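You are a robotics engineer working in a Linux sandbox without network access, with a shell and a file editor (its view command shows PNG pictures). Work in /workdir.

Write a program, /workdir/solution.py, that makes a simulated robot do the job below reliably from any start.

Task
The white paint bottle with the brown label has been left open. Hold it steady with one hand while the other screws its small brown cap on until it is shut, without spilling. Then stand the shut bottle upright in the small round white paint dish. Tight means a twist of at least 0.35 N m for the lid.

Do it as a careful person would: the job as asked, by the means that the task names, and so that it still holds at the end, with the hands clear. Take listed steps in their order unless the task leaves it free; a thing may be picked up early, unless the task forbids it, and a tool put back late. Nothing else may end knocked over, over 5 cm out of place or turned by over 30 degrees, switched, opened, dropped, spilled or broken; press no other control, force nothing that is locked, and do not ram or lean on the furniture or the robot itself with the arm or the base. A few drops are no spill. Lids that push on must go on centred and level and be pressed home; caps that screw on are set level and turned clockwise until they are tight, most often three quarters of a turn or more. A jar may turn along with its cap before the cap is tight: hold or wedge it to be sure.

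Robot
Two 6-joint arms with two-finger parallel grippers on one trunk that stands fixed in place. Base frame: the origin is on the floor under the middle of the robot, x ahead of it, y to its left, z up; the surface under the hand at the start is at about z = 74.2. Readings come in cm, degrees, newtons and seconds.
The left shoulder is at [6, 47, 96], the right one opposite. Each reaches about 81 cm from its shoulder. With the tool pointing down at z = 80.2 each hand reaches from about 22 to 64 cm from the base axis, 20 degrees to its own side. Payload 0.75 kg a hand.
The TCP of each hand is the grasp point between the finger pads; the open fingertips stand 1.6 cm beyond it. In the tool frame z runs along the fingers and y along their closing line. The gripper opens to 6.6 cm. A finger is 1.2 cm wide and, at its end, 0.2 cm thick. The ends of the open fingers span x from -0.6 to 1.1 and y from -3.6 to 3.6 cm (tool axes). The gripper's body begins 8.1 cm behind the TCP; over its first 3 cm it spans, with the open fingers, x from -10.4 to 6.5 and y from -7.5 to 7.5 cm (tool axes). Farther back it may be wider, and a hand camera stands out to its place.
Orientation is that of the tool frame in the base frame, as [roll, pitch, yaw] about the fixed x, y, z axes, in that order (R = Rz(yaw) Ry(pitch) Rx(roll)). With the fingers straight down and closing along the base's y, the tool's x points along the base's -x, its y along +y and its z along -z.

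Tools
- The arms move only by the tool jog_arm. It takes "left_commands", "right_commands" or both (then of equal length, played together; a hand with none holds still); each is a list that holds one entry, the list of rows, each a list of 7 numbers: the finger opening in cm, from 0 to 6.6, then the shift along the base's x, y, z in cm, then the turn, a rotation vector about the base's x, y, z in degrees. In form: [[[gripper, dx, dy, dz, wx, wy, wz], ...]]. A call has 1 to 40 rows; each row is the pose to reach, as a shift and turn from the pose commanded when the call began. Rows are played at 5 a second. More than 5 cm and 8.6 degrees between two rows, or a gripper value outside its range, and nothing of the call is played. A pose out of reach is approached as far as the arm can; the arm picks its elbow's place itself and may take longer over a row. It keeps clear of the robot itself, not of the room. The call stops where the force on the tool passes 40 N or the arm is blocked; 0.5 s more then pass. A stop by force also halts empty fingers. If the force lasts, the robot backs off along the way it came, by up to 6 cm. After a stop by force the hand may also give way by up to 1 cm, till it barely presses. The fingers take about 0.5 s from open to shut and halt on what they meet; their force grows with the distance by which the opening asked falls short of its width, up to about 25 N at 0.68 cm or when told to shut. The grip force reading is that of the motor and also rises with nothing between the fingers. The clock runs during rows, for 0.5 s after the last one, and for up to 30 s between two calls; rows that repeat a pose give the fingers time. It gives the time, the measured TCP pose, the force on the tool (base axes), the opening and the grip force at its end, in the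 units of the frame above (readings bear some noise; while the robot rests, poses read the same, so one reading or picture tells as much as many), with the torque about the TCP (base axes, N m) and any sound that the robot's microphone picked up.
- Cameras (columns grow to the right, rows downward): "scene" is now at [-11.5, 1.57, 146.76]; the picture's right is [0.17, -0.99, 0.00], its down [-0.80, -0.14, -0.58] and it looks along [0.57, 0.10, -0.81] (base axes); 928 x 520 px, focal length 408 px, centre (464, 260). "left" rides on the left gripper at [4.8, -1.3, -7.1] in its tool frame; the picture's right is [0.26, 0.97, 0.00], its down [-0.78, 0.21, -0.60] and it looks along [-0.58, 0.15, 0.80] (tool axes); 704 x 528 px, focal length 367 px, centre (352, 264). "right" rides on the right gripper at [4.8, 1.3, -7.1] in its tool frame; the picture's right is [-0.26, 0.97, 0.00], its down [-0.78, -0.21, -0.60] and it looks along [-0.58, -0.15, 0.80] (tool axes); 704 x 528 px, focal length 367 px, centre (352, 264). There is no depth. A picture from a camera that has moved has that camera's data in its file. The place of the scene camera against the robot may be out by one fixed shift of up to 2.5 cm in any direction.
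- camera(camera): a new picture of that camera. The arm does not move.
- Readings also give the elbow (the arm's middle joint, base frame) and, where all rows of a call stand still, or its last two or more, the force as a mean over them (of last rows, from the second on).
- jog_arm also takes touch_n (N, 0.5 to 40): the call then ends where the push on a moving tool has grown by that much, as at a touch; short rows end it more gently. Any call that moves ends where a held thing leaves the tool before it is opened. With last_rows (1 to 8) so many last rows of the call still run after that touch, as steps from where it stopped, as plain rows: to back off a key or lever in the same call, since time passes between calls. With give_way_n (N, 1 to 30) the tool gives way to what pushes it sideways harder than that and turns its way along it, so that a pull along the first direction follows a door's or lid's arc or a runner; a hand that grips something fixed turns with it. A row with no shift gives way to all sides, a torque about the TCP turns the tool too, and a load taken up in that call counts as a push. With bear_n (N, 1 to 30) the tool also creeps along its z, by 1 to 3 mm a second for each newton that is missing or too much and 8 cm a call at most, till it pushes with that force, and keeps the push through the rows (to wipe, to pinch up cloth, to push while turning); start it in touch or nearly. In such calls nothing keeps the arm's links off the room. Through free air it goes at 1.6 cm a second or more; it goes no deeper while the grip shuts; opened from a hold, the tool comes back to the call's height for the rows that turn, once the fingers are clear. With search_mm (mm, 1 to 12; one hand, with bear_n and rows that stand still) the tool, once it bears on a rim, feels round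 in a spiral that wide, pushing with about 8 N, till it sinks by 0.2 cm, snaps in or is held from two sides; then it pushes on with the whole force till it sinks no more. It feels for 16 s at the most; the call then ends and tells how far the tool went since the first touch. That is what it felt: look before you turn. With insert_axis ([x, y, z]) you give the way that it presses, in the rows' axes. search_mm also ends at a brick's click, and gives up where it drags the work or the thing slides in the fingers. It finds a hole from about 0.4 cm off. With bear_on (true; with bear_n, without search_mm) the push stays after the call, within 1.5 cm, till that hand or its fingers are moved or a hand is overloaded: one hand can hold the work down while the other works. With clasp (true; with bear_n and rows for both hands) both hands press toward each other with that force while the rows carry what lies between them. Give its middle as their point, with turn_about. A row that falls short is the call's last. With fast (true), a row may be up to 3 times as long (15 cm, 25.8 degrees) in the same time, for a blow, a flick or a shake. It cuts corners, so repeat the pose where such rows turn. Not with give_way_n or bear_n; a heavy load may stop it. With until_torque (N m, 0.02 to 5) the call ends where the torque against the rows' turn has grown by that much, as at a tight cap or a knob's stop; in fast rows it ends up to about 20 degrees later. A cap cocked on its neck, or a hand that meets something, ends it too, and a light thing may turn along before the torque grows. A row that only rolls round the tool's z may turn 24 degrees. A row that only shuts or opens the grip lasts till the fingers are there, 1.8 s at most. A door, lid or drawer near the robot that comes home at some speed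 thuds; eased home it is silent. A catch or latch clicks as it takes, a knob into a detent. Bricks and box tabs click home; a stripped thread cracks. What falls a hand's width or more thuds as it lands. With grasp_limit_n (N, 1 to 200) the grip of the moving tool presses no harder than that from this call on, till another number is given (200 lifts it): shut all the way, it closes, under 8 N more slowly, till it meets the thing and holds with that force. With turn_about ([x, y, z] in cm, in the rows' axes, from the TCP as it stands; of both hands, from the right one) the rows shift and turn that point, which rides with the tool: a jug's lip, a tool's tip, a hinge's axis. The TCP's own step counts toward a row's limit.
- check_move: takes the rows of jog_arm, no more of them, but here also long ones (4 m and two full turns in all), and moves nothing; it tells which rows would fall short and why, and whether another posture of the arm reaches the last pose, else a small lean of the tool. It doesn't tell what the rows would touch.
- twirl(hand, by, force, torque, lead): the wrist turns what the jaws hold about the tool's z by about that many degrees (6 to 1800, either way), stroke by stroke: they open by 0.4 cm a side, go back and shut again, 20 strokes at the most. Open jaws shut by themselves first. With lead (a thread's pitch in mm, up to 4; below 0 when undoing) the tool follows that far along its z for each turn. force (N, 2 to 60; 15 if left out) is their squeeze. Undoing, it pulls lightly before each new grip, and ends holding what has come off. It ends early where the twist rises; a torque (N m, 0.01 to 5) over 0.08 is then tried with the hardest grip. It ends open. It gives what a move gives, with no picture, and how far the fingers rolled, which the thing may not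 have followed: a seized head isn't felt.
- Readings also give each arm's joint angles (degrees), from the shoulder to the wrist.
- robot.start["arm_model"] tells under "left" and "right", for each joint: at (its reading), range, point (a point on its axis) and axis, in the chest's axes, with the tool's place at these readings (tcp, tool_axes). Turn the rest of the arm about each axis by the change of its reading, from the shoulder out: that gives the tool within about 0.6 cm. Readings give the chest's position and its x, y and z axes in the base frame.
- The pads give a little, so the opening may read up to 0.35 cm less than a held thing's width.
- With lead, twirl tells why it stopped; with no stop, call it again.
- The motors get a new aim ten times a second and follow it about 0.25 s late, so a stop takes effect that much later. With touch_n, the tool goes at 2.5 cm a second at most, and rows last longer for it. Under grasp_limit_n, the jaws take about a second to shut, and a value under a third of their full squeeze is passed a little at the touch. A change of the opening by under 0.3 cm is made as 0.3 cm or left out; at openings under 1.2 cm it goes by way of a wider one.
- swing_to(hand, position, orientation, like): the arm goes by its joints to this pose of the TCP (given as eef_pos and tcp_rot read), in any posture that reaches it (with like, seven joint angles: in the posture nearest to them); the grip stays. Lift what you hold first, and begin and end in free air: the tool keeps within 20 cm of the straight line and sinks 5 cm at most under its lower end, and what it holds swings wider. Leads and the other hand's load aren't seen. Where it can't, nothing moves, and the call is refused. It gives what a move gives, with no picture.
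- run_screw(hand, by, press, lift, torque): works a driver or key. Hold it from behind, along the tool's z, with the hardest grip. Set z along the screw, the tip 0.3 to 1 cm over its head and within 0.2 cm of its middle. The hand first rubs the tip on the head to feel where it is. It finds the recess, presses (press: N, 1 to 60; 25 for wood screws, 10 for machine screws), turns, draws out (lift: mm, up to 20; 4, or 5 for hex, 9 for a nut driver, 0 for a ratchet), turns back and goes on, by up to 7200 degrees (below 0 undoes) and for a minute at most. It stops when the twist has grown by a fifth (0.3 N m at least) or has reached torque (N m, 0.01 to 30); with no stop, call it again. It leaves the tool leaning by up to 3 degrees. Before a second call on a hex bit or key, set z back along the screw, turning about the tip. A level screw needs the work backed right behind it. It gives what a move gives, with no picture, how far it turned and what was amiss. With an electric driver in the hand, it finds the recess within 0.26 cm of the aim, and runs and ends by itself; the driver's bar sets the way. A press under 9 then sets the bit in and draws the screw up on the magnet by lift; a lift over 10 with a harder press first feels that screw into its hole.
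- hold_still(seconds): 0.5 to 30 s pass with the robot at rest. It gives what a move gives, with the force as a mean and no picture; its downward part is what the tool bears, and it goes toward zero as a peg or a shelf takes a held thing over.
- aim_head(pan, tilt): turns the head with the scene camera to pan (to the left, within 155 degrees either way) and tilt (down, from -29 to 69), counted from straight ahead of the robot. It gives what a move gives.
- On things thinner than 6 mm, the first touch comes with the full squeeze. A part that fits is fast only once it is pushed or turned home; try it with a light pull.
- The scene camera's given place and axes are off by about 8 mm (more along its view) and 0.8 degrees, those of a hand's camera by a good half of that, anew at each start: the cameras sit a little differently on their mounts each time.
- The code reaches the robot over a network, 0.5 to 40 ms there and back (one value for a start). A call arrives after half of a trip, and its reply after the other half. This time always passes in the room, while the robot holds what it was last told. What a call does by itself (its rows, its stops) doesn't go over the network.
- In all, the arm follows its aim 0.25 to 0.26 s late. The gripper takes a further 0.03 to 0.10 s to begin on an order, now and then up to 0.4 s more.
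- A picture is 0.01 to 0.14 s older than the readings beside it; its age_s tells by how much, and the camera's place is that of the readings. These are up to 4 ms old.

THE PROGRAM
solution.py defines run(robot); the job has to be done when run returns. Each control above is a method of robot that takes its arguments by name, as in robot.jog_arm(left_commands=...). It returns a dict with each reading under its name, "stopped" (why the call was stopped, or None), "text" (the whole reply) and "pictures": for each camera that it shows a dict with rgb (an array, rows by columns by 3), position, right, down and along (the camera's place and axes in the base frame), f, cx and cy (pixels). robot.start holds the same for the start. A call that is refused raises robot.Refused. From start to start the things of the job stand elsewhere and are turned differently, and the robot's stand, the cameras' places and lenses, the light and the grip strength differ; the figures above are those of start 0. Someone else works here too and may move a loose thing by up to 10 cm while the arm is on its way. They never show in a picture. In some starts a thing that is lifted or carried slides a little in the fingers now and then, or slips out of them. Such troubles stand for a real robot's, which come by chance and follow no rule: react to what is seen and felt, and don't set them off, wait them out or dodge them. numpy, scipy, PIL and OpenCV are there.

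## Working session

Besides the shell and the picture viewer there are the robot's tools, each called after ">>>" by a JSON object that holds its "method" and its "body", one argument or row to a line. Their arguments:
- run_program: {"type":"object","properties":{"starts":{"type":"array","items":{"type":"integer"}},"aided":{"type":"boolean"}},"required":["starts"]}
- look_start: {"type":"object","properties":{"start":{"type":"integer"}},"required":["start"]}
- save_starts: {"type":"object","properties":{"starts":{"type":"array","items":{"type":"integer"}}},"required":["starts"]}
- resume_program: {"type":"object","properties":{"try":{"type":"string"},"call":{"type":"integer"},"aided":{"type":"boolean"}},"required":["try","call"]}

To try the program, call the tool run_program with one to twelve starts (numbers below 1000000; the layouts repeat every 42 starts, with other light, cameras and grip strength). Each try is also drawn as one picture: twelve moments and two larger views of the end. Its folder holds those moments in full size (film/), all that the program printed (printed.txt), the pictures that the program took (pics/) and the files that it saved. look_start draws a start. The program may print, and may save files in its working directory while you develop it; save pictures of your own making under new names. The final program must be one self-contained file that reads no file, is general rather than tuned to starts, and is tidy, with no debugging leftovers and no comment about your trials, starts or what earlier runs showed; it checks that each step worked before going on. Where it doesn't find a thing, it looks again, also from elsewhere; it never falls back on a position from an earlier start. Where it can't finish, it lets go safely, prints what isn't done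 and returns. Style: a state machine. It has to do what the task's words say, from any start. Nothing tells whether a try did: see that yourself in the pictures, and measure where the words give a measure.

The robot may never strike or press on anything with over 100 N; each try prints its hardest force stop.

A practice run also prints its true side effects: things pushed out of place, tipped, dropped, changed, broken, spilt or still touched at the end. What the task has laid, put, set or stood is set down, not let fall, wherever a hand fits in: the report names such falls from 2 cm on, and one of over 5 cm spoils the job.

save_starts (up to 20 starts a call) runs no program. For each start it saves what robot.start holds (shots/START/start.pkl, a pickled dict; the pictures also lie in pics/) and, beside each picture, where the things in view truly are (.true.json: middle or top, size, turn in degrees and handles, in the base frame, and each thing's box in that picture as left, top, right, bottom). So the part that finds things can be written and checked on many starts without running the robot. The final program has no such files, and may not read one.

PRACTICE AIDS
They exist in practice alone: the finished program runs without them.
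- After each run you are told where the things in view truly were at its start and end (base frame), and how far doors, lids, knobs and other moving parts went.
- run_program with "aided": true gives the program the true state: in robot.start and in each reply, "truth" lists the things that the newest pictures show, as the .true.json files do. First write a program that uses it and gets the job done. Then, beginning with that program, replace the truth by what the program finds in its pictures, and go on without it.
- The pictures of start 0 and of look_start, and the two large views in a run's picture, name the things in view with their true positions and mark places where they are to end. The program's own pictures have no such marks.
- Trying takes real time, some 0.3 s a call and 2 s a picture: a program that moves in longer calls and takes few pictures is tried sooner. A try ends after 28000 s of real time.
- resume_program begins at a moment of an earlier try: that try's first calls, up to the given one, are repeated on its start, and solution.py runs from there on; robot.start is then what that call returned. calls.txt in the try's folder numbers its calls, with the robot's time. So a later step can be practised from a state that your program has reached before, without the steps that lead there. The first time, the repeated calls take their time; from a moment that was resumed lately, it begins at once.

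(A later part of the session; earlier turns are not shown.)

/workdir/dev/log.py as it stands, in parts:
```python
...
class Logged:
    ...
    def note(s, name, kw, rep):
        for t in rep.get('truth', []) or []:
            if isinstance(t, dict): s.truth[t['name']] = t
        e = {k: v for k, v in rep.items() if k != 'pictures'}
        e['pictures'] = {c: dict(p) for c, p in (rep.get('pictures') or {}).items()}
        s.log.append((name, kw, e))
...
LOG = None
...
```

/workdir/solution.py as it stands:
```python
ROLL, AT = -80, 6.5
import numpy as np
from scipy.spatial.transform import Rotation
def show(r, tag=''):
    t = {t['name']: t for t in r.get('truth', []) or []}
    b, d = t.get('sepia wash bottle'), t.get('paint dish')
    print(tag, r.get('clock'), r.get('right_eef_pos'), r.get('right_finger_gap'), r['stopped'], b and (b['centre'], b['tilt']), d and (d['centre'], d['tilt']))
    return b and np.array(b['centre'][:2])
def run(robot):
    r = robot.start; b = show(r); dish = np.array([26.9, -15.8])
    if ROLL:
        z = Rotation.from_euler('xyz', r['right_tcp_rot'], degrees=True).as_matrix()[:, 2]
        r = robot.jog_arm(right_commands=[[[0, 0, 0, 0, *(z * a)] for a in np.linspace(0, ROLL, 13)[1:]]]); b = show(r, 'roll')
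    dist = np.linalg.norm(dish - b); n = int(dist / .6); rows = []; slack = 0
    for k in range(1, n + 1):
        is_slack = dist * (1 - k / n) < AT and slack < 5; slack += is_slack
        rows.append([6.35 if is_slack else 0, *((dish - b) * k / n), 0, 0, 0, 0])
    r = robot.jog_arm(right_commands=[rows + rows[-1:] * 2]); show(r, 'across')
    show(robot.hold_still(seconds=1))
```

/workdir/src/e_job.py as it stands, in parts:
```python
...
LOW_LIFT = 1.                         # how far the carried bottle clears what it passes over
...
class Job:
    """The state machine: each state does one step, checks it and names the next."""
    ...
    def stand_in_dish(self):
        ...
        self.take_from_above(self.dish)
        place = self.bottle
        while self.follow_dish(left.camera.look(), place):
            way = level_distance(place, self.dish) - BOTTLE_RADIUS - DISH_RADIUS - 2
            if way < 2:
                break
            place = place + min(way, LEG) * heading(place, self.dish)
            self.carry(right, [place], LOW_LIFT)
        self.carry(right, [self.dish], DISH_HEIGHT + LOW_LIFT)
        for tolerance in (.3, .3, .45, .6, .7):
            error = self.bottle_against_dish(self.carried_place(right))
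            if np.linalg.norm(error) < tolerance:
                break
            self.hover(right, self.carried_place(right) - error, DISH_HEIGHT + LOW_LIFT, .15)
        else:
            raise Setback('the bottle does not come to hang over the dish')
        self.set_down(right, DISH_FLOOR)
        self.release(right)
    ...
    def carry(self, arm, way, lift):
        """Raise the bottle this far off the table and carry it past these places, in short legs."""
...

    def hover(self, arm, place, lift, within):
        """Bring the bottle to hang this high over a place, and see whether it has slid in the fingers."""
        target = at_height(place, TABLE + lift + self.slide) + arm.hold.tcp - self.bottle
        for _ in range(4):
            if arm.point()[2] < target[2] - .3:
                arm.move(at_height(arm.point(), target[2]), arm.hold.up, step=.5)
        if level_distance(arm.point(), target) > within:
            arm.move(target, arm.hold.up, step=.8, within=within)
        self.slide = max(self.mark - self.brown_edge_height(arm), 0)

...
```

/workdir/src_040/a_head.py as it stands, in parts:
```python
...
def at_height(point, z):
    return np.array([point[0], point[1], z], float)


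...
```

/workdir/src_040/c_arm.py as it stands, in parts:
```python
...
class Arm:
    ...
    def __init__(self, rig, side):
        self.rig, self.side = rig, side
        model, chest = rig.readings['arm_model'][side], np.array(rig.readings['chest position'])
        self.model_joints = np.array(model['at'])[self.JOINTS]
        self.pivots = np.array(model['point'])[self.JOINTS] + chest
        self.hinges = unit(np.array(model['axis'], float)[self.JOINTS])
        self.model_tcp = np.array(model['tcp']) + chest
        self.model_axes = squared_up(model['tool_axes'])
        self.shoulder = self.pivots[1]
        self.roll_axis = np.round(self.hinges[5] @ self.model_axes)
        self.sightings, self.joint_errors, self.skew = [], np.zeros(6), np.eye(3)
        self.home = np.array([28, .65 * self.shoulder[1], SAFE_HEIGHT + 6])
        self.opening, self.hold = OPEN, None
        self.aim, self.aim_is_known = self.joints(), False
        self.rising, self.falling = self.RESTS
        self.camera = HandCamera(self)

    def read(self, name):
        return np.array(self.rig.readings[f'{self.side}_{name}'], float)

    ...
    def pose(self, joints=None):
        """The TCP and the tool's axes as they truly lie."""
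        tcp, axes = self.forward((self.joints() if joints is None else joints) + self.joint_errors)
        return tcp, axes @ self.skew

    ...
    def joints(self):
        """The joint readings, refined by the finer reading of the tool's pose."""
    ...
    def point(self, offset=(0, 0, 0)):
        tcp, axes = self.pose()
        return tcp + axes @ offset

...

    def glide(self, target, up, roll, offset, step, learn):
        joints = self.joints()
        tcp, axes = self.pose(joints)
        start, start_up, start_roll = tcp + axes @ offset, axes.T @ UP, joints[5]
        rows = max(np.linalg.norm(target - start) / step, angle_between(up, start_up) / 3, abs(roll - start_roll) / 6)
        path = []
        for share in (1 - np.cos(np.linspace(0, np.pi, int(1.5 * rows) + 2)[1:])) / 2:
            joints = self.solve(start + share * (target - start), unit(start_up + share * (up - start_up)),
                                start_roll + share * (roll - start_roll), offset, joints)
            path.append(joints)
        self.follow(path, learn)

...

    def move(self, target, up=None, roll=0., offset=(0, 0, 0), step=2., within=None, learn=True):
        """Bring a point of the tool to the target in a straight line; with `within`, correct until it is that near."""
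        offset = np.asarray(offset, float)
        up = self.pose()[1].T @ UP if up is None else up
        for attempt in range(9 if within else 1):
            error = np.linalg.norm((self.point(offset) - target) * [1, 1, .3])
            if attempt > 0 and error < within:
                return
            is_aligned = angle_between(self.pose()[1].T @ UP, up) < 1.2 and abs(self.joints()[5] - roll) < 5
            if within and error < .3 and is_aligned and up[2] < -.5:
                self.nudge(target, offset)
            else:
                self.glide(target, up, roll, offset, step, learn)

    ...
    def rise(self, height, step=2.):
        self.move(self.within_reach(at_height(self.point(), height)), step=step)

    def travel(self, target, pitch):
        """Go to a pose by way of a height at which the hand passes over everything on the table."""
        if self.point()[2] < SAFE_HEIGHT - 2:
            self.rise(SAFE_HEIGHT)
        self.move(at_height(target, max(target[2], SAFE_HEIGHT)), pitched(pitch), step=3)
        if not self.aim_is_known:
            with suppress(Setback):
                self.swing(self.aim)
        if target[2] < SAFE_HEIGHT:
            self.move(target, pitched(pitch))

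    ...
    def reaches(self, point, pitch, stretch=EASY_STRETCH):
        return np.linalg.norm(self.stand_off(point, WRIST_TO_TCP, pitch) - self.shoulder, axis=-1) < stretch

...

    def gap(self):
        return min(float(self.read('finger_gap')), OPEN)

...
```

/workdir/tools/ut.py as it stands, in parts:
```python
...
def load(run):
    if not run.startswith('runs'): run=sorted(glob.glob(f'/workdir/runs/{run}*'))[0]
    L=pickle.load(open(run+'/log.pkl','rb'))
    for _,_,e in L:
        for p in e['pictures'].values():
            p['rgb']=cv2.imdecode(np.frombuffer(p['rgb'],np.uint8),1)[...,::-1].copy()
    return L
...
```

```bash
cd /workdir && cp keep/final_045.py solution.py && cat > tools/x2.py <<'E'
import pickle, glob, numpy as np, sys
np.set_printoptions(precision=2, suppress=True, linewidth=200)
tot=0; ev=0
for d in sorted(glob.glob('runs/03[89]_start*')+glob.glob('runs/04[0-3]_start*')):
    try: log=pickle.load(open(d+'/log.pkl','rb')); notes=pickle.load(open(d+'/notes.pkl','rb'))
    except Exception as e: continue
    tot+=1
    out=[]; last=0; mark=None; state=None
    for n in notes:
        if n[0]=='state' and n[2] in('bring_bottle','stand_in_dish'): state=n[2]
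        if n[0]=='note' and n[2][0]=='slide':
            if n[2][1]!=mark: last=0; mark=n[2][1]; k=0
            k+=1
            if n[2][2]-last>.35:
                i=n[1]
                while log[i][0]!='jog_arm': i-=1
                side='left' if 'left_commands' in log[i][1] else 'right'
                zs=[]
                for j in range(i-3,i+1):
                    for t in log[j][2].get('truth') or []:
                        if 'bottle' in t['name'] and log[j][0]=='jog_arm': zs.append(round(t['centre'][2]-82.6,1))
                out.append(f'{state[:5]} {side} hover#{k} slide {last:.2f}->{n[2][2]:.2f} base z {zs} shift {np.array(log[i][1][side+"_commands"][0][-1][1:4])}')
            last=n[2][2]
    if out: ev+=1; print(d); [print('    ',o) for o in out]
print(tot,ev)
E
python tools/x2.py
```

```text
runs/038_start215
     stand right hover#1 slide 0.00->1.55 base z [0.0, 2.5] shift [0.05 0.04 4.27]
runs/038_start34
     stand right hover#2 slide 0.05->2.65 base z [1.5, 0.1] shift [ 1.66  2.09 -0.02]
runs/038_start39
     stand right hover#1 slide 0.00->2.05 base z [0.0, 0.0] shift [0.17 0.18 2.22]
     stand right hover#1 slide 0.00->2.10 base z [0.0, 0.0, 0.0, 0.0] shift [-0.01 -0.07 -0.17]
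runs/038_start56
     bring left hover#1 slide 0.00->1.95 base z [0.2, 0.5, 0.0] shift [ 0.03 -0.    0.21]
     bring left hover#3 slide 0.00->1.75 base z [0.9, 0.1] shift [-2.7  -0.14 -0.05]
runs/039_start220
     bring left hover#2 slide 0.00->0.80 base z [0.5, 0.8, 0.4] shift [-4.35 -3.74  0.05]
runs/039_start35
     bring right hover#2 slide 0.00->1.75 base z [1.2, 0.1] shift [-1.62  3.38 -0.05]
runs/039_start56
     bring left hover#2 slide 0.00->2.00 base z [0.2, 0.7, 0.1] shift [-2.51 -0.32  0.04]
     stand right hover#1 slide 0.00->2.00 base z [0.0, 0.4] shift [0.18 0.2  2.29]
runs/040_start232
     stand right hover#2 slide 0.05->0.80 base z [] shift [-4.86 -4.76 -0.52]
     stand right hover#5 slide 0.75->1.45 base z [] shift [-3.74 -3.73 -0.41]
runs/040_start237
     bring left hover#5 slide 0.00->1.60 base z [] shift [-5.09 -1.45 -0.1 ]
     stand right hover#1 slide 0.00->2.35 base z [] shift [0.13 0.16 4.31]
runs/041_start250
     stand right hover#1 slide 0.00->2.75 base z [0.0, 1.1] shift [0.12 0.15 4.24]
runs/042_start254
     bring left hover#1 slide 0.00->0.50 base z [0.1, 0.0] shift [-0.07  0.11  0.33]
     stand right hover#1 slide 0.00->1.45 base z [0.0, 2.4] shift [0.12 0.11 4.42]
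runs/042_start255
     bring left hover#2 slide 0.00->1.35 base z [0.6, 0.8, 0.0] shift [-1.28 -1.57  0.06]
     stand right hover#1 slide 0.00->1.95 base z [0.0, 0.0] shift [0.12 0.21 2.34]
runs/043_start254
     bring left hover#2 slide 0.00->1.70 base z [0.0, 1.0, 0.1] shift [-5.35 -1.17 -0.1 ]
     stand right hover#2 slide 0.00->0.60 base z [3.6, 3.1] shift [-0.68 -5.45 -0.26]
runs/043_start262
     bring left hover#1 slide 0.00->1.50 base z [0.0, 0.0] shift [ 0.17 -0.17  2.1 ]
     bring left hover#2 slide 0.00->0.45 base z [0.4, 0.8, 0.8] shift [-4.45 -3.82  0.03]
runs/043_start264
     stand right hover#1 slide 0.00->1.85 base z [0.0, 1.9] shift [0.2  0.09 4.43]
runs/043_start270
     stand right hover#2 slide 0.15->1.75 base z [1.4, 0.1, 0.1] shift [-0.05 -0.12 -0.49]
runs/043_start271
     bring left hover#1 slide 0.00->1.35 base z [0.1, 0.0] shift [-0.08  0.08  0.37]
72 17
```

```bash
cd /workdir && cat dev/fake.py | head -40; python - <<'E'
import re
p='src/c_arm.py'; s=open(p).read()
def rep(a,b):
    global s
    assert s.count(a)==1,(a,s.count(a)); s=s.replace(a,b)
rep("        self.opening, self.hold = OPEN, None\n", "        self.opening, self.roll, self.hold = OPEN, 0., None\n")
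rep("    def glide(self, target, up, roll, offset, step, learn):\n        joints = self.joints()\n", "    def glide(self, target, up, offset, step, learn):\n        joints, roll = self.joints(), self.roll\n")
rep("    def move(self, target, up=None, roll=0., offset=(0, 0, 0)", "    def move(self, target, up=None, offset=(0, 0, 0)")
rep("abs(self.joints()[5] - roll) < 5", "abs(self.joints()[5] - self.roll) < 5")
rep("self.glide(target, up, roll, offset, step, learn)", "self.glide(target, up, offset, step, learn)")
rep("""            self.rise(SAFE_HEIGHT)
        self.move(at_height(target""", """            self.rise(SAFE_HEIGHT)
        self.roll = 0.
        self.move(at_height(target""")
rep("""    def gap(self):""", '''    def roll_for(self, way):
        """The wrist's roll at which the fingers close along this direction."""
        x, y, _ = way @ self.pose()[1]
        return self.joints()[5] + self.roll_axis[2] * ((np.degrees(np.arctan2(-x, y)) + 90) % 180 - 90)

    def gap(self):''')
open(p,'w').write(s)
p='src/e_job.py'; s=open(p).read()
rep("""        self.carry(right, [self.dish], DISH_HEIGHT + LOW_LIFT)
        for tol""", """        self.cross_rim(place)
        for tol""")
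rep("""    def hover(self, arm, place""", '''    def cross_rim(self, start):
        """Carry the bottle over the rim with a finger before and behind it, so that it cannot topple if it slips."""
        right = self.right
        if all(right.reaches(at_height(end, TABLE + 16), 90) for end in (start, self.dish)):
            right.roll = right.roll_for(self.dish - start)
        self.carry(right, [self.dish], DISH_HEIGHT + LOW_LIFT)
        right.roll = 0.
        right.move(right.point(), right.hold.up)

    def hover(self, arm, place''')
open(p,'w').write(s)
E
grep -n "\.move(" src/*.py | grep -n "0\., \|roll" ; cat > dev/slack.py <<'E'

# ---- practice only: imitate a slip over the rim
SLACK = {'armed': False, 'left': 5}
_cross = Job.cross_rim
def _armed_cross(self, start):
    SLACK['armed'] = True
    SLACK.setdefault('at', SLACK_AT(self))
    try: return _cross(self, start)
    finally:
        SLACK['armed'] = False
        b, d = LOG.truth['sepia wash bottle'], LOG.truth['paint dish']
        print('  after crossing: bottle', b['centre'], b['tilt'], 'dish', d['centre'], 'gap', self.right.gap(), 'slide', round(self.slide, 2))
Job.cross_rim = _armed_cross
def SLACK_AT(job):
    d = LOG.start['truth'] if False else None
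    return [8.8, 7.6, 6.5, 5.3, 4.1, 2.9][int(abs(LOG.start['left_force'][0] * 10 + LOG.start['right_force'][1] * 10 + LOG.start['left_eef_pos'][0] * 100)) % 6]
def _jog(s, **kw):
    if SLACK['armed'] and SLACK['left'] and 'right_commands' in kw:
        b, d = (np.array(s.truth[n]['centre'][:2]) for n in ('sepia wash bottle', 'paint dish'))
        rows = kw['right_commands'][0]
        for k, row in enumerate(rows):
            if SLACK['left'] and (SLACK['left'] < 5 or np.linalg.norm(b + row[1:3] - d) < SLACK['at']):
                if SLACK['left'] == 5: print('  slack at', SLACK['at'], 'row', k, 'of', len(rows), 'roll', s.log[-1][2].get('right_joint angles'), 'bottle', s.truth['sepia wash bottle']['centre'])
                row[0] = 6.35; SLACK['left'] -= 1
        if SLACK['left'] < 5:
            rows += [[0] + rows[-1][1:]] * 2; SLACK['left'] = 0
    rep = s.r.jog_arm(**kw); s.note('jog_arm', kw, rep); return rep
Logged.jog_arm = _jog
E
tools/dev.sh dev/slack.py && echo built; python - <<'E'
import json, numpy as np
for s in range(42):
    th={}
    for c in ['scene','left','right']:
        for t in json.load(open(f'/workdir/shots/{s}/pics/000_{c}.true.json'))['things']: th.setdefault(t['name'],t)
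    d=np.array(th['paint dish']['centre'][:2]); print(s, d, round(float(np.linalg.norm(d-[6,-47])),1), th['sepia wash bottle']['centre'][:2], end=' | ')
E
```

```text
# ---- pretend that a thing was moved after it was seen
_survey = Job.survey
def _fake_survey(self):
    nxt = _survey(self)
    if not hasattr(self, 'faked'):
        rng = np.random.default_rng(int(abs(self.rig.robot.start['left_eef_pos'][0]) * 1000))
        self.faked = ['dish', 'cap', 'dish'][int(rng.integers(3))]
        for _ in range(500):
            a = rng.uniform(0, 6.283); new = getattr(self, self.faked) + 9 * np.array([np.cos(a), np.sin(a), 0])
            others = [getattr(self, n) for n in ('bottle', 'cap', 'dish') if n != self.faked]
            if self.table.room_at(new) > 3 and min(level_distance(new, o) for o in others) > 9: break
        print('FAKED', self.faked, getattr(self, self.faked).round(1), '->', new.round(1))
        setattr(self, self.faked, new)
    return nxt
_fake_survey.__name__ = 'survey'
Job.survey = _fake_survey
built
0 [ 27.5 -11.2] 41.8 [48.2, 7.7] | 1 [ 30.1 -13.9] 40.9 [44.3, -7.2] | 2 [ 35.7 -15.3] 43.4 [48.0, -1.9] | 3 [ 29.2 -18.7] 36.6 [38.3, -0.2] | 4 [ 24.9 -15.4] 36.8 [47.9, -4.9] | 5 [24.5 -8.1] 43.1 [52.7, 2.1] | 6 [30.7 -7.5] 46.6 [53.2, 7.0] | 7 [ 28.1 -14.4] 39.4 [57.1, -0.5] | 8 [ 44.3 -17.4] 48.4 [51.0, 0.5] | 9 [ 36.7 -23.1] 38.9 [54.7, 3.4] | 10 [39.3 -7.2] 51.9 [49.1, 13.9] | 11 [ 32.9 -15.9] 41.1 [37.7, 0.2] | 12 [35.6  0.4] 55.9 [53.2, 5.4] | 13 [ 35.2 -11.3] 46.1 [45.4, 10.6] | 14 [ 36.5 -18. ] 42.1 [44.2, -4.7] | 15 [31.1 -5.8] 48.2 [50.5, -4.9] | 16 [33.5 -5.1] 50.1 [64.2, 13.7] | 17 [35.4 -7.8] 49.0 [44.0, 8.3] | 18 [ 32.7 -18.5] 39.1 [34.9, 0.2] | 19 [ 46.8 -11.2] 54.3 [64.4, 11.8] | 20 [ 24.4 -11.8] 39.7 [34.2, -20.7] | 21 [40.  -6.2] 53.1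 [54.9, -2.0] | 22 [ 26.9 -15.8] 37.6 [45.4, 1.1] | 23 [39.5 -3.2] 55.1 [61.0, 3.9] | 24 [39.7 -6. ] 53.1 [59.5, 2.9] | 25 [ 25.4 -24.5] 29.7 [38.8, -17.9] | 26 [ 36.1 -11.5] 46.5 [59.0, 2.6] | 27 [38.  -5.3] 52.6 [54.0, -1.4] | 28 [ 34.6 -21.1] 38.6 [44.7, -14.0] | 29 [ 26.3 -19.1] 34.5 [39.9, -25.0] | 30 [36.2 -6.8] 50.3 [65.9, 12.7] | 31 [ 33.2 -15.8] 41.4 [49.1, 13.8] | 32 [26.7 -7.8] 44.3 [40.3, 0.2] | 33 [27.7 -8.2] 44.5 [52.3, 8.5] | 34 [39.2  1.3] 58.6 [45.8, 12.4] | 35 [ 30.6 -14.6] 40.7 [44.3, -19.4] | 36 [40.4 -2.8] 56.0 [64.7, 9.8] | 37 [ 28.3 -10. ] 43.2 [45.7, 0.8] | 38 [ 33.7 -19.6] 39.0 [50.4, -0.3] | 39 [ 26.4 -12.7] 39.9 [54.4, -3.3] | 40 [ 38.3 -13.4] 46.6 [49.6, -6.9] | 41 [ 35.6 -24.6] 37.1 [42.7, -8.5] | 
```

>>> {"method": "run_program", "body": {
  "starts": [232,274,210,214,217,223,230,235,242,249,229,233],
  "aided": true
}}

```text
start 232: the program ran to its end; ended at 561 s after 311 calls; force stops 0; side effects: wash bottle tipped; wash bottle was dropped, not set down; picture: runs/051_start232/film.png
truly, at the start (base frame, cm): sepia wash bottle middle [45.4, 1.1, 82.6], turned 23.0 degrees; paint dish middle [26.9, -15.8, 75.4], turned 129.0 degrees; flatbed scanner scan button middle [44.0, -22.8, 83.5], slid to -0.0 (shut 0.0, open 0.2); scanner lid middle [71.3, -24.7, 85.0], turned to -0.0 degrees (shut 0.0, open 80.0); lid middle [58.0, 12.7, 75.0], turned -45.0 degrees
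truly, at the end (base frame, cm): paint dish middle [24.5, -17.8, 75.4], turned 125.0 degrees; flatbed scanner scan button middle [44.0, -22.8, 83.5], slid to -0.0 (shut 0.0, open 0.2)
truly, parts that move: flatbed scanner scan button slides from 0 (shut) to 2 (open) mm: -0 at the start, -0 to -0 on the way, -0 at the end; scanner lid turns from 0 (shut) to 80 (open) degrees: -0 at the start, -0 to -0 on the way, -0 at the end
  slack at 7.6 row 5 of 14 roll None bottle [35.2, -9.4, 85.6]
  after crossing: bottle [32.2, -12.8, 82.7] 3 dish [24.5, -17.8, 75.4] gap 3.04 slide 0.6
stand_in_dish: the right fingers have lost their hold
survey: the bottle is not found
survey: the bottle is not found
survey: the bottle is not found
survey: the bottle is not found
survey: the bottle is not found
survey: the bottle is not found
survey: the bottle is not found
survey: the bottle is not found
survey: the bottle is not found
Not done: the bottle does not stand in the dish.

start 274: the program ran to its end; ended at 582 s after 323 calls; force stops 0; side effects: wash bottle tipped; wash bottle was dropped, not set down; picture: runs/051_start274/film.png
truly, at the start (base frame, cm): sepia wash bottle middle [45.4, 1.1, 82.6], turned 23.0 degrees; paint dish middle [26.9, -15.8, 75.4], turned 129.0 degrees; flatbed scanner scan button middle [44.0, -22.8, 83.5], slid to -0.0 (shut 0.0, open 0.2); lid middle [58.0, 12.8, 75.0], turned -45.0 degrees; scanner lid middle [71.4, -24.6, 85.0], turned to -0.0 degrees (shut 0.0, open 80.0)
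truly, at the end (base frame, cm): paint dish middle [27.0, -15.9, 75.4], turned 128.0 degrees; flatbed scanner scan button middle [44.0, -22.8, 83.5], slid to -0.0 (shut 0.0, open 0.2)
truly, parts that move: flatbed scanner scan button slides from 0 (shut) to 2 (open) mm: -0 at the start, -0 to -0 on the way, -0 at the end; scanner lid turns from 0 (shut) to 80 (open) degrees: -0 at the start, -0 to -0 on the way, -0 at the end
  slack at 4.1 row 2 of 13 roll None bottle [31.2, -13.2, 86.0]
  after crossing: bottle [27.6, -16.7, 84.5] 15 dish [27.0, -15.9, 75.4] gap 6.16 slide 5.95
stand_in_dish: the bottle is not seen at the dish
survey: the bottle is not found
survey: the bottle is not found
survey: the bottle is not found
survey: the bottle is not found
survey: the bottle is not found
survey: the bottle is not found
survey: the bottle is not found
survey: the bottle is not found
survey: the bottle is not found
Not done: the bottle does not stand in the dish.

start 210: the program ran to its end; ended at 560 s after 308 calls; force stops 0; side effects: wash bottle tipped; wash bottle was dropped, not set down; picture: runs/051_start210/film.png
truly, at the start (base frame, cm): sepia wash bottle middle [48.2, 7.7, 82.6], turned -91.0 degrees; paint dish middle [27.5, -11.2, 75.4], turned -59.0 degrees; flatbed scanner scan button middle [44.0, -22.8, 83.5], slid to -0.0 (shut 0.0, open 0.2)
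truly, at the end (base frame, cm): paint dish middle [27.4, -11.3, 75.4], turned -59.0 degrees; flatbed scanner scan button middle [44.0, -22.8, 83.5], slid to -0.0 (shut 0.0, open 0.2)
truly, parts that move: flatbed scanner scan button slides from 0 (shut) to 2 (open) mm: -0 at the start, -0 to -0 on the way, -0 at the end; scanner lid turns from 0 (shut) to 80 (open) degrees: -0 at the start, -0 to -0 on the way, -0 at the end
  slack at 6.5 row 9 of 14 roll None bottle [37.1, -4.1, 86.0]
  after crossing: bottle [33.7, -7.1, 82.8] 6 dish [27.4, -11.3, 75.4] gap 3.33 slide 0.0
stand_in_dish: the right fingers have lost their hold
survey: the bottle is not found
survey: the bottle is not found
survey: the bottle is not found
survey: the bottle is not found
survey: the bottle is not found
survey: the bottle is not found
survey: the bottle is not found
survey: the bottle is not found
survey: the bottle is not found
Not done: the bottle does not stand in the dish.

start 214: the program ran to its end; ended at 624 s after 346 calls; force stops 0; side effects: none; picture: runs/051_start214/film.png
truly, at the start (base frame, cm): sepia wash bottle middle [47.9, -4.9, 82.6], turned -54.0 degrees; paint dish middle [24.9, -15.4, 75.4], turned 56.0 degrees; flatbed scanner scan button middle [36.9, -29.8, 83.5], slid to -0.0 (shut 0.0, open 0.2); lid middle [50.9, 5.7, 75.0], turned -45.0 degrees; scanner lid middle [64.3, -31.7, 85.0], turned to -0.0 degrees (shut 0.0, open 80.0)
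truly, at the end (base frame, cm): sepia wash bottle middle [23.5, -15.2, 83.0], turned 21.0 degrees; paint dish middle [24.3, -15.2, 75.4], turned 56.0 degrees; lid middle [23.5, -15.2, 91.0], turned 118.0 degrees; flatbed scanner scan button middle [36.9, -29.8, 83.5], slid to -0.0 (shut 0.0, open 0.2); scanner lid middle [64.3, -31.7, 85.0], turned to -0.0 degrees (shut 0.0, open 80.0)
truly, parts that move: flatbed scanner scan button slides from 0 (shut) to 2 (open) mm: -0 at the start, -0 to -0 on the way, -0 at the end; scanner lid turns from 0 (shut) to 80 (open) degrees: -0 at the start, -0 to -0 on the way, -0 at the end
fetch_cap: the left arm was stopped: stopped in row 8 (left hand): the held thing left the tool; the commanded pose is now the measured one
stand_in_dish: the bottle slides in the fingers
stand_in_dish: the bottle slides in the fingers
  after crossing: bottle [34.8, -8.4, 85.8] 1 dish [24.9, -15.4, 75.4] gap 5.75 slide 1.2
stand_in_dish: the bottle slides in the fingers
park: jog_arm was refused: row 8 steps farther than a row can; nothing moved
park: jog_arm was refused: row 8 steps farther than a row can; nothing moved
  slack at 6.5 row 7 of 13 roll None bottle [33.7, -9.2, 86.1]
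  after crossing: bottle [25.5, -15.3, 90.8] 6 dish [24.7, -15.6, 75.4] gap 6.04 slide 6.2

start 217: the program ran to its end; ended at 563 s after 311 calls; force stops 0; side effects: wash bottle tipped; picture: runs/051_start217/film.png
truly, at the start (base frame, cm): sepia wash bottle middle [57.1, -0.5, 82.6], turned 149.0 degrees; paint dish middle [28.1, -14.4, 75.4], turned -162.0 degrees; flatbed scanner scan button middle [40.4, -26.3, 83.5], slid to -0.0 (shut 0.0, open 0.2); lid middle [54.4, 9.2, 75.0], turned -45.0 degrees; scanner lid middle [67.8, -28.2, 85.0], turned to -0.0 degrees (shut 0.0, open 80.0)
truly, at the end (base frame, cm): sepia wash bottle middle [25.2, -17.7, 79.6], turned -176.0 degrees; paint dish middle [28.4, -14.4, 75.4], turned -160.0 degrees; lid middle [20.9, -24.0, 81.7], turned 137.0 degrees; flatbed scanner scan button middle [40.4, -26.3, 83.5], slid to -0.0 (shut 0.0, open 0.2)
truly, parts that move: flatbed scanner scan button slides from 0 (shut) to 2 (open) mm: -0 at the start, -0 to -0 on the way, -0 at the end; scanner lid turns from 0 (shut) to 80 (open) degrees: -0 at the start, -0 to -0 on the way, -0 at the end
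  slack at 2.9 row 6 of 13 roll None bottle [32.8, -10.2, 86.2]
  after crossing: bottle [25.2, -17.7, 79.6] 75 dish [28.4, -14.4, 75.4] gap 0.0 slide 0.3
stand_in_dish: the right fingers have lost their hold
park: jog_arm was refused: row 9 steps farther than a row can; nothing moved
park: jog_arm was refused: row 9 steps farther than a row can; nothing moved
survey: the bottle is not found
survey: the bottle is not found
survey: the bottle is not found
survey: the bottle is not found
survey: the bottle is not found
survey: the bottle is not found
survey: the bottle is not found
survey: the bottle is not found
survey: the bottle is not found
Not done: the bottle does not stand in the dish.

start 223: the program ran to its end; ended at 558 s after 307 calls; force stops 0; side effects: wash bottle tipped; wash bottle was dropped, not set down; picture: runs/051_start223/film.png
truly, at the start (base frame, cm): sepia wash bottle middle [45.4, 10.6, 82.6], turned 121.0 degrees; paint dish middle [35.2, -11.3, 75.4], turned -166.0 degrees; flatbed scanner scan button middle [40.4, -26.3, 83.5], slid to -0.0 (shut 0.0, open 0.2); lid middle [54.4, 9.2, 75.0], turned -45.0 degrees; scanner lid middle [67.8, -28.2, 85.0], turned to -0.0 degrees (shut 0.0, open 80.0)
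truly, at the end (base frame, cm): paint dish middle [35.6, -14.2, 75.4], turned -171.0 degrees; flatbed scanner scan button middle [40.4, -26.3, 83.5], slid to -0.0 (shut 0.0, open 0.2)
truly, parts that move: flatbed scanner scan button slides from 0 (shut) to 2 (open) mm: -0 at the start, -0 to -0 on the way, -0 at the end; scanner lid turns from 0 (shut) to 80 (open) degrees: -0 at the start, -0 to -0 on the way, -0 at the end
  slack at 8.8 row 4 of 15 roll None bottle [33.4, -0.5, 86.0]
  after crossing: bottle [34.1, -5.2, 82.7] 3 dish [35.6, -14.2, 75.4] gap 3.07 slide 0.05
stand_in_dish: the right fingers have lost their hold
survey: the bottle is not found
survey: the bottle is not found
survey: the bottle is not found
survey: the bottle is not found
survey: the bottle is not found
survey: the bottle is not found
survey: the bottle is not found
survey: the bottle is not found
survey: the bottle is not found
Not done: the bottle does not stand in the dish.

start 230: the program ran to its end; ended at 578 s after 324 calls; force stops 0; side effects: wash bottle tipped; wash bottle was dropped, not set down; wash bottle/cap was dropped, not set down; picture: runs/051_start230/film.png
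truly, at the start (base frame, cm): sepia wash bottle middle [34.2, -20.7, 82.6], turned -112.0 degrees; paint dish middle [24.4, -11.8, 75.4], turned 3.0 degrees; flatbed scanner scan button middle [40.4, -26.3, 83.5], slid to -0.0 (shut 0.0, open 0.2); scanner lid middle [67.8, -28.2, 85.0], turned to -0.0 degrees (shut 0.0, open 80.0); lid middle [54.4, 9.2, 75.0], turned -45.0 degrees
truly, at the end (base frame, cm): paint dish middle [24.4, -11.8, 75.4], turned 2.0 degrees; flatbed scanner scan button middle [40.4, -26.3, 83.5], slid to -0.0 (shut 0.0, open 0.2)
truly, parts that move: flatbed scanner scan button slides from 0 (shut) to 2 (open) mm: -0 at the start, -0 to -0 on the way, -0 at the end; scanner lid turns from 0 (shut) to 80 (open) degrees: -0 at the start, -0 to -0 on the way, -0 at the end
  slack at 5.3 row 4 of 14 roll None bottle [31.2, -9.4, 86.1]
  after crossing: bottle [26.0, -11.7, 85.0] 15 dish [24.4, -11.8, 75.4] gap 6.08 slide 5.85
stand_in_dish: the bottle is not seen at the dish
survey: the bottle is not found
survey: the bottle is not found
survey: the bottle is not found
survey: the bottle is not found
survey: the bottle is not found
survey: the bottle is not found
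survey: the bottle is not found
survey: the bottle is not found
survey: the bottle is not found
Not done: the bottle does not stand in the dish.

start 235: the program ran to its end; ended at 558 s after 301 calls; force stops 0; side effects: wash bottle tipped; wash bottle/cap is still touched; wash bottle was dropped, not set down; picture: runs/051_start235/film.png
truly, at the start (base frame, cm): sepia wash bottle middle [38.8, -17.9, 82.6], turned 10.0 degrees; paint dish middle [25.4, -24.5, 75.4], turned -33.0 degrees; flatbed scanner scan button middle [36.9, -29.8, 83.5], slid to -0.0 (shut 0.0, open 0.2); scanner lid middle [64.3, -31.7, 85.0], turned to -0.0 degrees (shut 0.0, open 80.0); lid middle [50.9, 5.7, 75.0], turned -45.0 degrees
truly, at the end (base frame, cm): sepia wash bottle middle [23.1, -30.0, 81.0], turned -50.0 degrees; paint dish middle [25.7, -25.0, 75.4], turned -33.0 degrees; lid middle [18.2, -35.0, 84.8], turned -46.0 degrees; flatbed scanner scan button middle [36.9, -29.8, 83.5], slid to -0.0 (shut 0.0, open 0.2); scanner lid middle [64.3, -31.7, 85.0], turned to -0.0 degrees (shut 0.0, open 80.0)
truly, parts that move: flatbed scanner scan button slides from 0 (shut) to 2 (open) mm: -0 at the start, -0 to -0 on the way, -0 at the end; scanner lid turns from 0 (shut) to 80 (open) degrees: -0 at the start, -0 to -0 on the way, -0 at the end
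  slack at 6.5 row 6 of 14 roll None bottle [29.5, -15.3, 86.3]
  after crossing: bottle [27.8, -18.6, 82.8] 8 dish [25.0, -25.5, 75.4] gap 3.5 slide 0.0
stand_in_dish: the right fingers have lost their hold
survey: the bottle is not found
survey: the bottle is not found
survey: the bottle is not found
survey: the bottle is not found
survey: the bottle is not found
survey: the bottle is not found
survey: the bottle is not found
survey: the bottle is not found
survey: the bottle is not found
Not done: the bottle does not stand in the dish.

start 242: the program ran to its end; ended at 549 s after 303 calls; force stops 0; side effects: wash bottle tipped; wash bottle was dropped, not set down; picture: runs/051_start242/film.png
truly, at the start (base frame, cm): sepia wash bottle middle [40.3, 0.2, 82.6], turned 146.0 degrees; paint dish middle [26.7, -7.8, 75.4], turned 119.0 degrees; flatbed scanner scan button middle [40.5, -26.3, 83.5], slid to -0.0 (shut 0.0, open 0.2); scanner lid middle [67.8, -28.2, 85.0], turned to -0.0 degrees (shut 0.0, open 80.0); lid middle [54.4, 9.2, 75.0], turned -45.0 degrees
truly, at the end (base frame, cm): sepia wash bottle middle [26.3, -17.1, 77.7], turned -169.0 degrees; paint dish middle [24.4, -6.7, 75.4], turned 111.0 degrees; flatbed scanner scan button middle [40.5, -26.3, 83.5], slid to -0.0 (shut 0.0, open 0.2); lid middle [22.8, -10.0, 78.1], turned 26.0 degrees
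truly, parts that move: flatbed scanner scan button slides from 0 (shut) to 2 (open) mm: -0 at the start, -0 to -0 on the way, -0 at the end; scanner lid turns from 0 (shut) to 80 (open) degrees: -0 at the start, -0 to -0 on the way, -0 at the end
  slack at 8.8 row 5 of 14 roll None bottle [37.7, -4.2, 86.4]
  after crossing: bottle [33.2, -5.4, 82.7] 3 dish [24.9, -8.3, 75.4] gap 3.06 slide 0.05
stand_in_dish: the right fingers have lost their hold
park: jog_arm was refused: row 5 steps farther than a row can; nothing moved
park: jog_arm was refused: row 5 steps farther than a row can; nothing moved
survey: the bottle is not found
survey: the bottle is not found
survey: the bottle is not found
survey: the bottle is not found
survey: the bottle is not found
survey: the bottle is not found
survey: the bottle is not found
survey: the bottle is not found
survey: the bottle is not found
Not done: the bottle does not stand in the dish.

start 249: the program ran to its end; ended at 577 s after 321 calls; force stops 0; side effects: wash bottle tipped; wash bottle was dropped, not set down; picture: runs/051_start249/film.png
truly, at the start (base frame, cm): sepia wash bottle middle [54.4, -3.2, 82.6], turned 36.0 degrees; paint dish middle [26.4, -12.6, 75.4], turned 25.0 degrees; flatbed scanner scan button middle [40.5, -26.3, 83.5], slid to -0.0 (shut 0.0, open 0.2); lid middle [54.4, 9.2, 75.0], turned -45.0 degrees; scanner lid middle [67.8, -28.2, 85.0], turned to -0.0 degrees (shut 0.0, open 80.0)
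truly, at the end (base frame, cm): sepia wash bottle middle [28.8, -21.2, 77.2], turned 59.0 degrees; paint dish middle [26.3, -12.1, 75.4], turned 26.0 degrees; flatbed scanner scan button middle [40.5, -26.3, 83.5], slid to -0.0 (shut 0.0, open 0.2); lid middle [22.0, -17.1, 77.2], turned 59.0 degrees
truly, parts that move: flatbed scanner scan button slides from 0 (shut) to 2 (open) mm: -0 at the start, -0 to -0 on the way, -0 at the end; scanner lid turns from 0 (shut) to 80 (open) degrees: -0 at the start, -0 to -0 on the way, -0 at the end
  slack at 7.6 row 5 of 13 roll None bottle [35.9, -7.7, 86.1]
  after crossing: bottle [32.7, -9.5, 82.8] 8 dish [26.3, -12.7, 75.4] gap 3.52 slide 0.05
stand_in_dish: the right fingers have lost their hold
park: jog_arm was refused: row 7 steps farther than a row can; nothing moved
park: jog_arm was refused: row 7 steps farther than a row can; nothing moved
survey: the bottle is not found
survey: the bottle is not found
survey: the bottle is not found
survey: the bottle is not found
survey: the bottle is not found
survey: the bottle is not found
survey: the bottle is not found
survey: the bottle is not found
survey: the bottle is not found
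Not done: the bottle does not stand in the dish.

start 229: the program ran to its end; ended at 615 s after 362 calls; force stops 0; side effects: wash bottle tipped; picture: runs/051_start229/film.png
truly, at the start (base frame, cm): sepia wash bottle middle [64.4, 11.8, 82.6], turned -131.0 degrees; paint dish middle [46.8, -11.2, 75.4], turned -105.0 degrees; flatbed scanner scan button middle [44.0, -29.8, 83.5], slid to -0.0 (shut 0.0, open 0.2); lid middle [58.0, 5.7, 75.0], turned -45.0 degrees
truly, at the end (base frame, cm): sepia wash bottle middle [45.6, 45.1, 3.1], turned 58.0 degrees; paint dish middle [46.8, -11.2, 75.4], turned -106.0 degrees; flatbed scanner scan button middle [44.0, -29.8, 83.5], slid to -0.0 (shut 0.0, open 0.2)
truly, parts that move: flatbed scanner scan button slides from 0 (shut) to 2 (open) mm: -0 at the start, -0 to -0 on the way, -0 at the end; printer paper drawer slides from 0 (shut) to 306 (open) mm: 0 at the start, 0 to 0 on the way, 0 at the end; scanner lid turns from 0 (shut) to 80 (open) degrees: -0 at the start, -0 to -0 on the way, -0 at the end
  slack at 4.1 row 4 of 15 roll None bottle [42.3, -7.2, 86.8]
  after crossing: bottle [46.2, -10.6, 84.3] 16 dish [46.8, -11.2, 75.4] gap 6.2 slide 5.85
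stand_in_dish: the bottle does not stand upright in the dish
survey: the bottle is not found
survey: the bottle is not found
survey: the bottle is not found
survey: the bottle is not found
survey: the bottle is not found
survey: the bottle is not found
survey: the bottle is not found
survey: the bottle is not found
survey: the bottle is not found
Not done: the bottle does not stand in the dish.

start 233: the program ran to its end; ended at 399 s after 215 calls; force stops 0; side effects: none; picture: runs/051_start233/film.png
truly, at the start (base frame, cm): sepia wash bottle middle [61.0, 3.9, 82.6], turned 114.0 degrees; paint dish middle [39.5, -3.2, 75.4], turned 7.0 degrees; flatbed scanner scan button middle [40.5, -26.3, 83.5], slid to -0.0 (shut 0.0, open 0.2); lid middle [54.4, 9.2, 75.0], turned -45.0 degrees; scanner lid middle [67.8, -28.2, 85.0], turned to -0.0 degrees (shut 0.0, open 80.0)
truly, at the end (base frame, cm): sepia wash bottle middle [41.7, -0.3, 83.0], turned 19.0 degrees; paint dish middle [41.7, -0.5, 75.4], turned 1.0 degrees; flatbed scanner scan button middle [40.5, -26.3, 83.5], slid to -0.0 (shut 0.0, open 0.2); lid middle [41.7, -0.3, 91.0], turned -52.0 degrees
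truly, parts that move: flatbed scanner scan button slides from 0 (shut) to 2 (open) mm: -0 at the start, -0 to -0 on the way, -0 at the end; scanner lid turns from 0 (shut) to 80 (open) degrees: -0 at the start, -0 to -0 on the way, -0 at the end; printer paper drawer slides from 0 (shut) to 306 (open) mm: 0 at the start, 0 to 0 on the way, 0 at the end
  slack at 6.5 row 8 of 13 roll None bottle [33.4, -12.8, 86.1]
  after crossing: bottle [35.1, -7.9, 82.8] 6 dish [41.7, -0.5, 75.4] gap 3.78 slide 0
stand_in_dish: the right fingers have lost their hold
  after crossing: bottle [40.6, -1.2, 86.0] 0 dish [41.7, -0.5, 75.4] gap 5.94 slide 0.0
```

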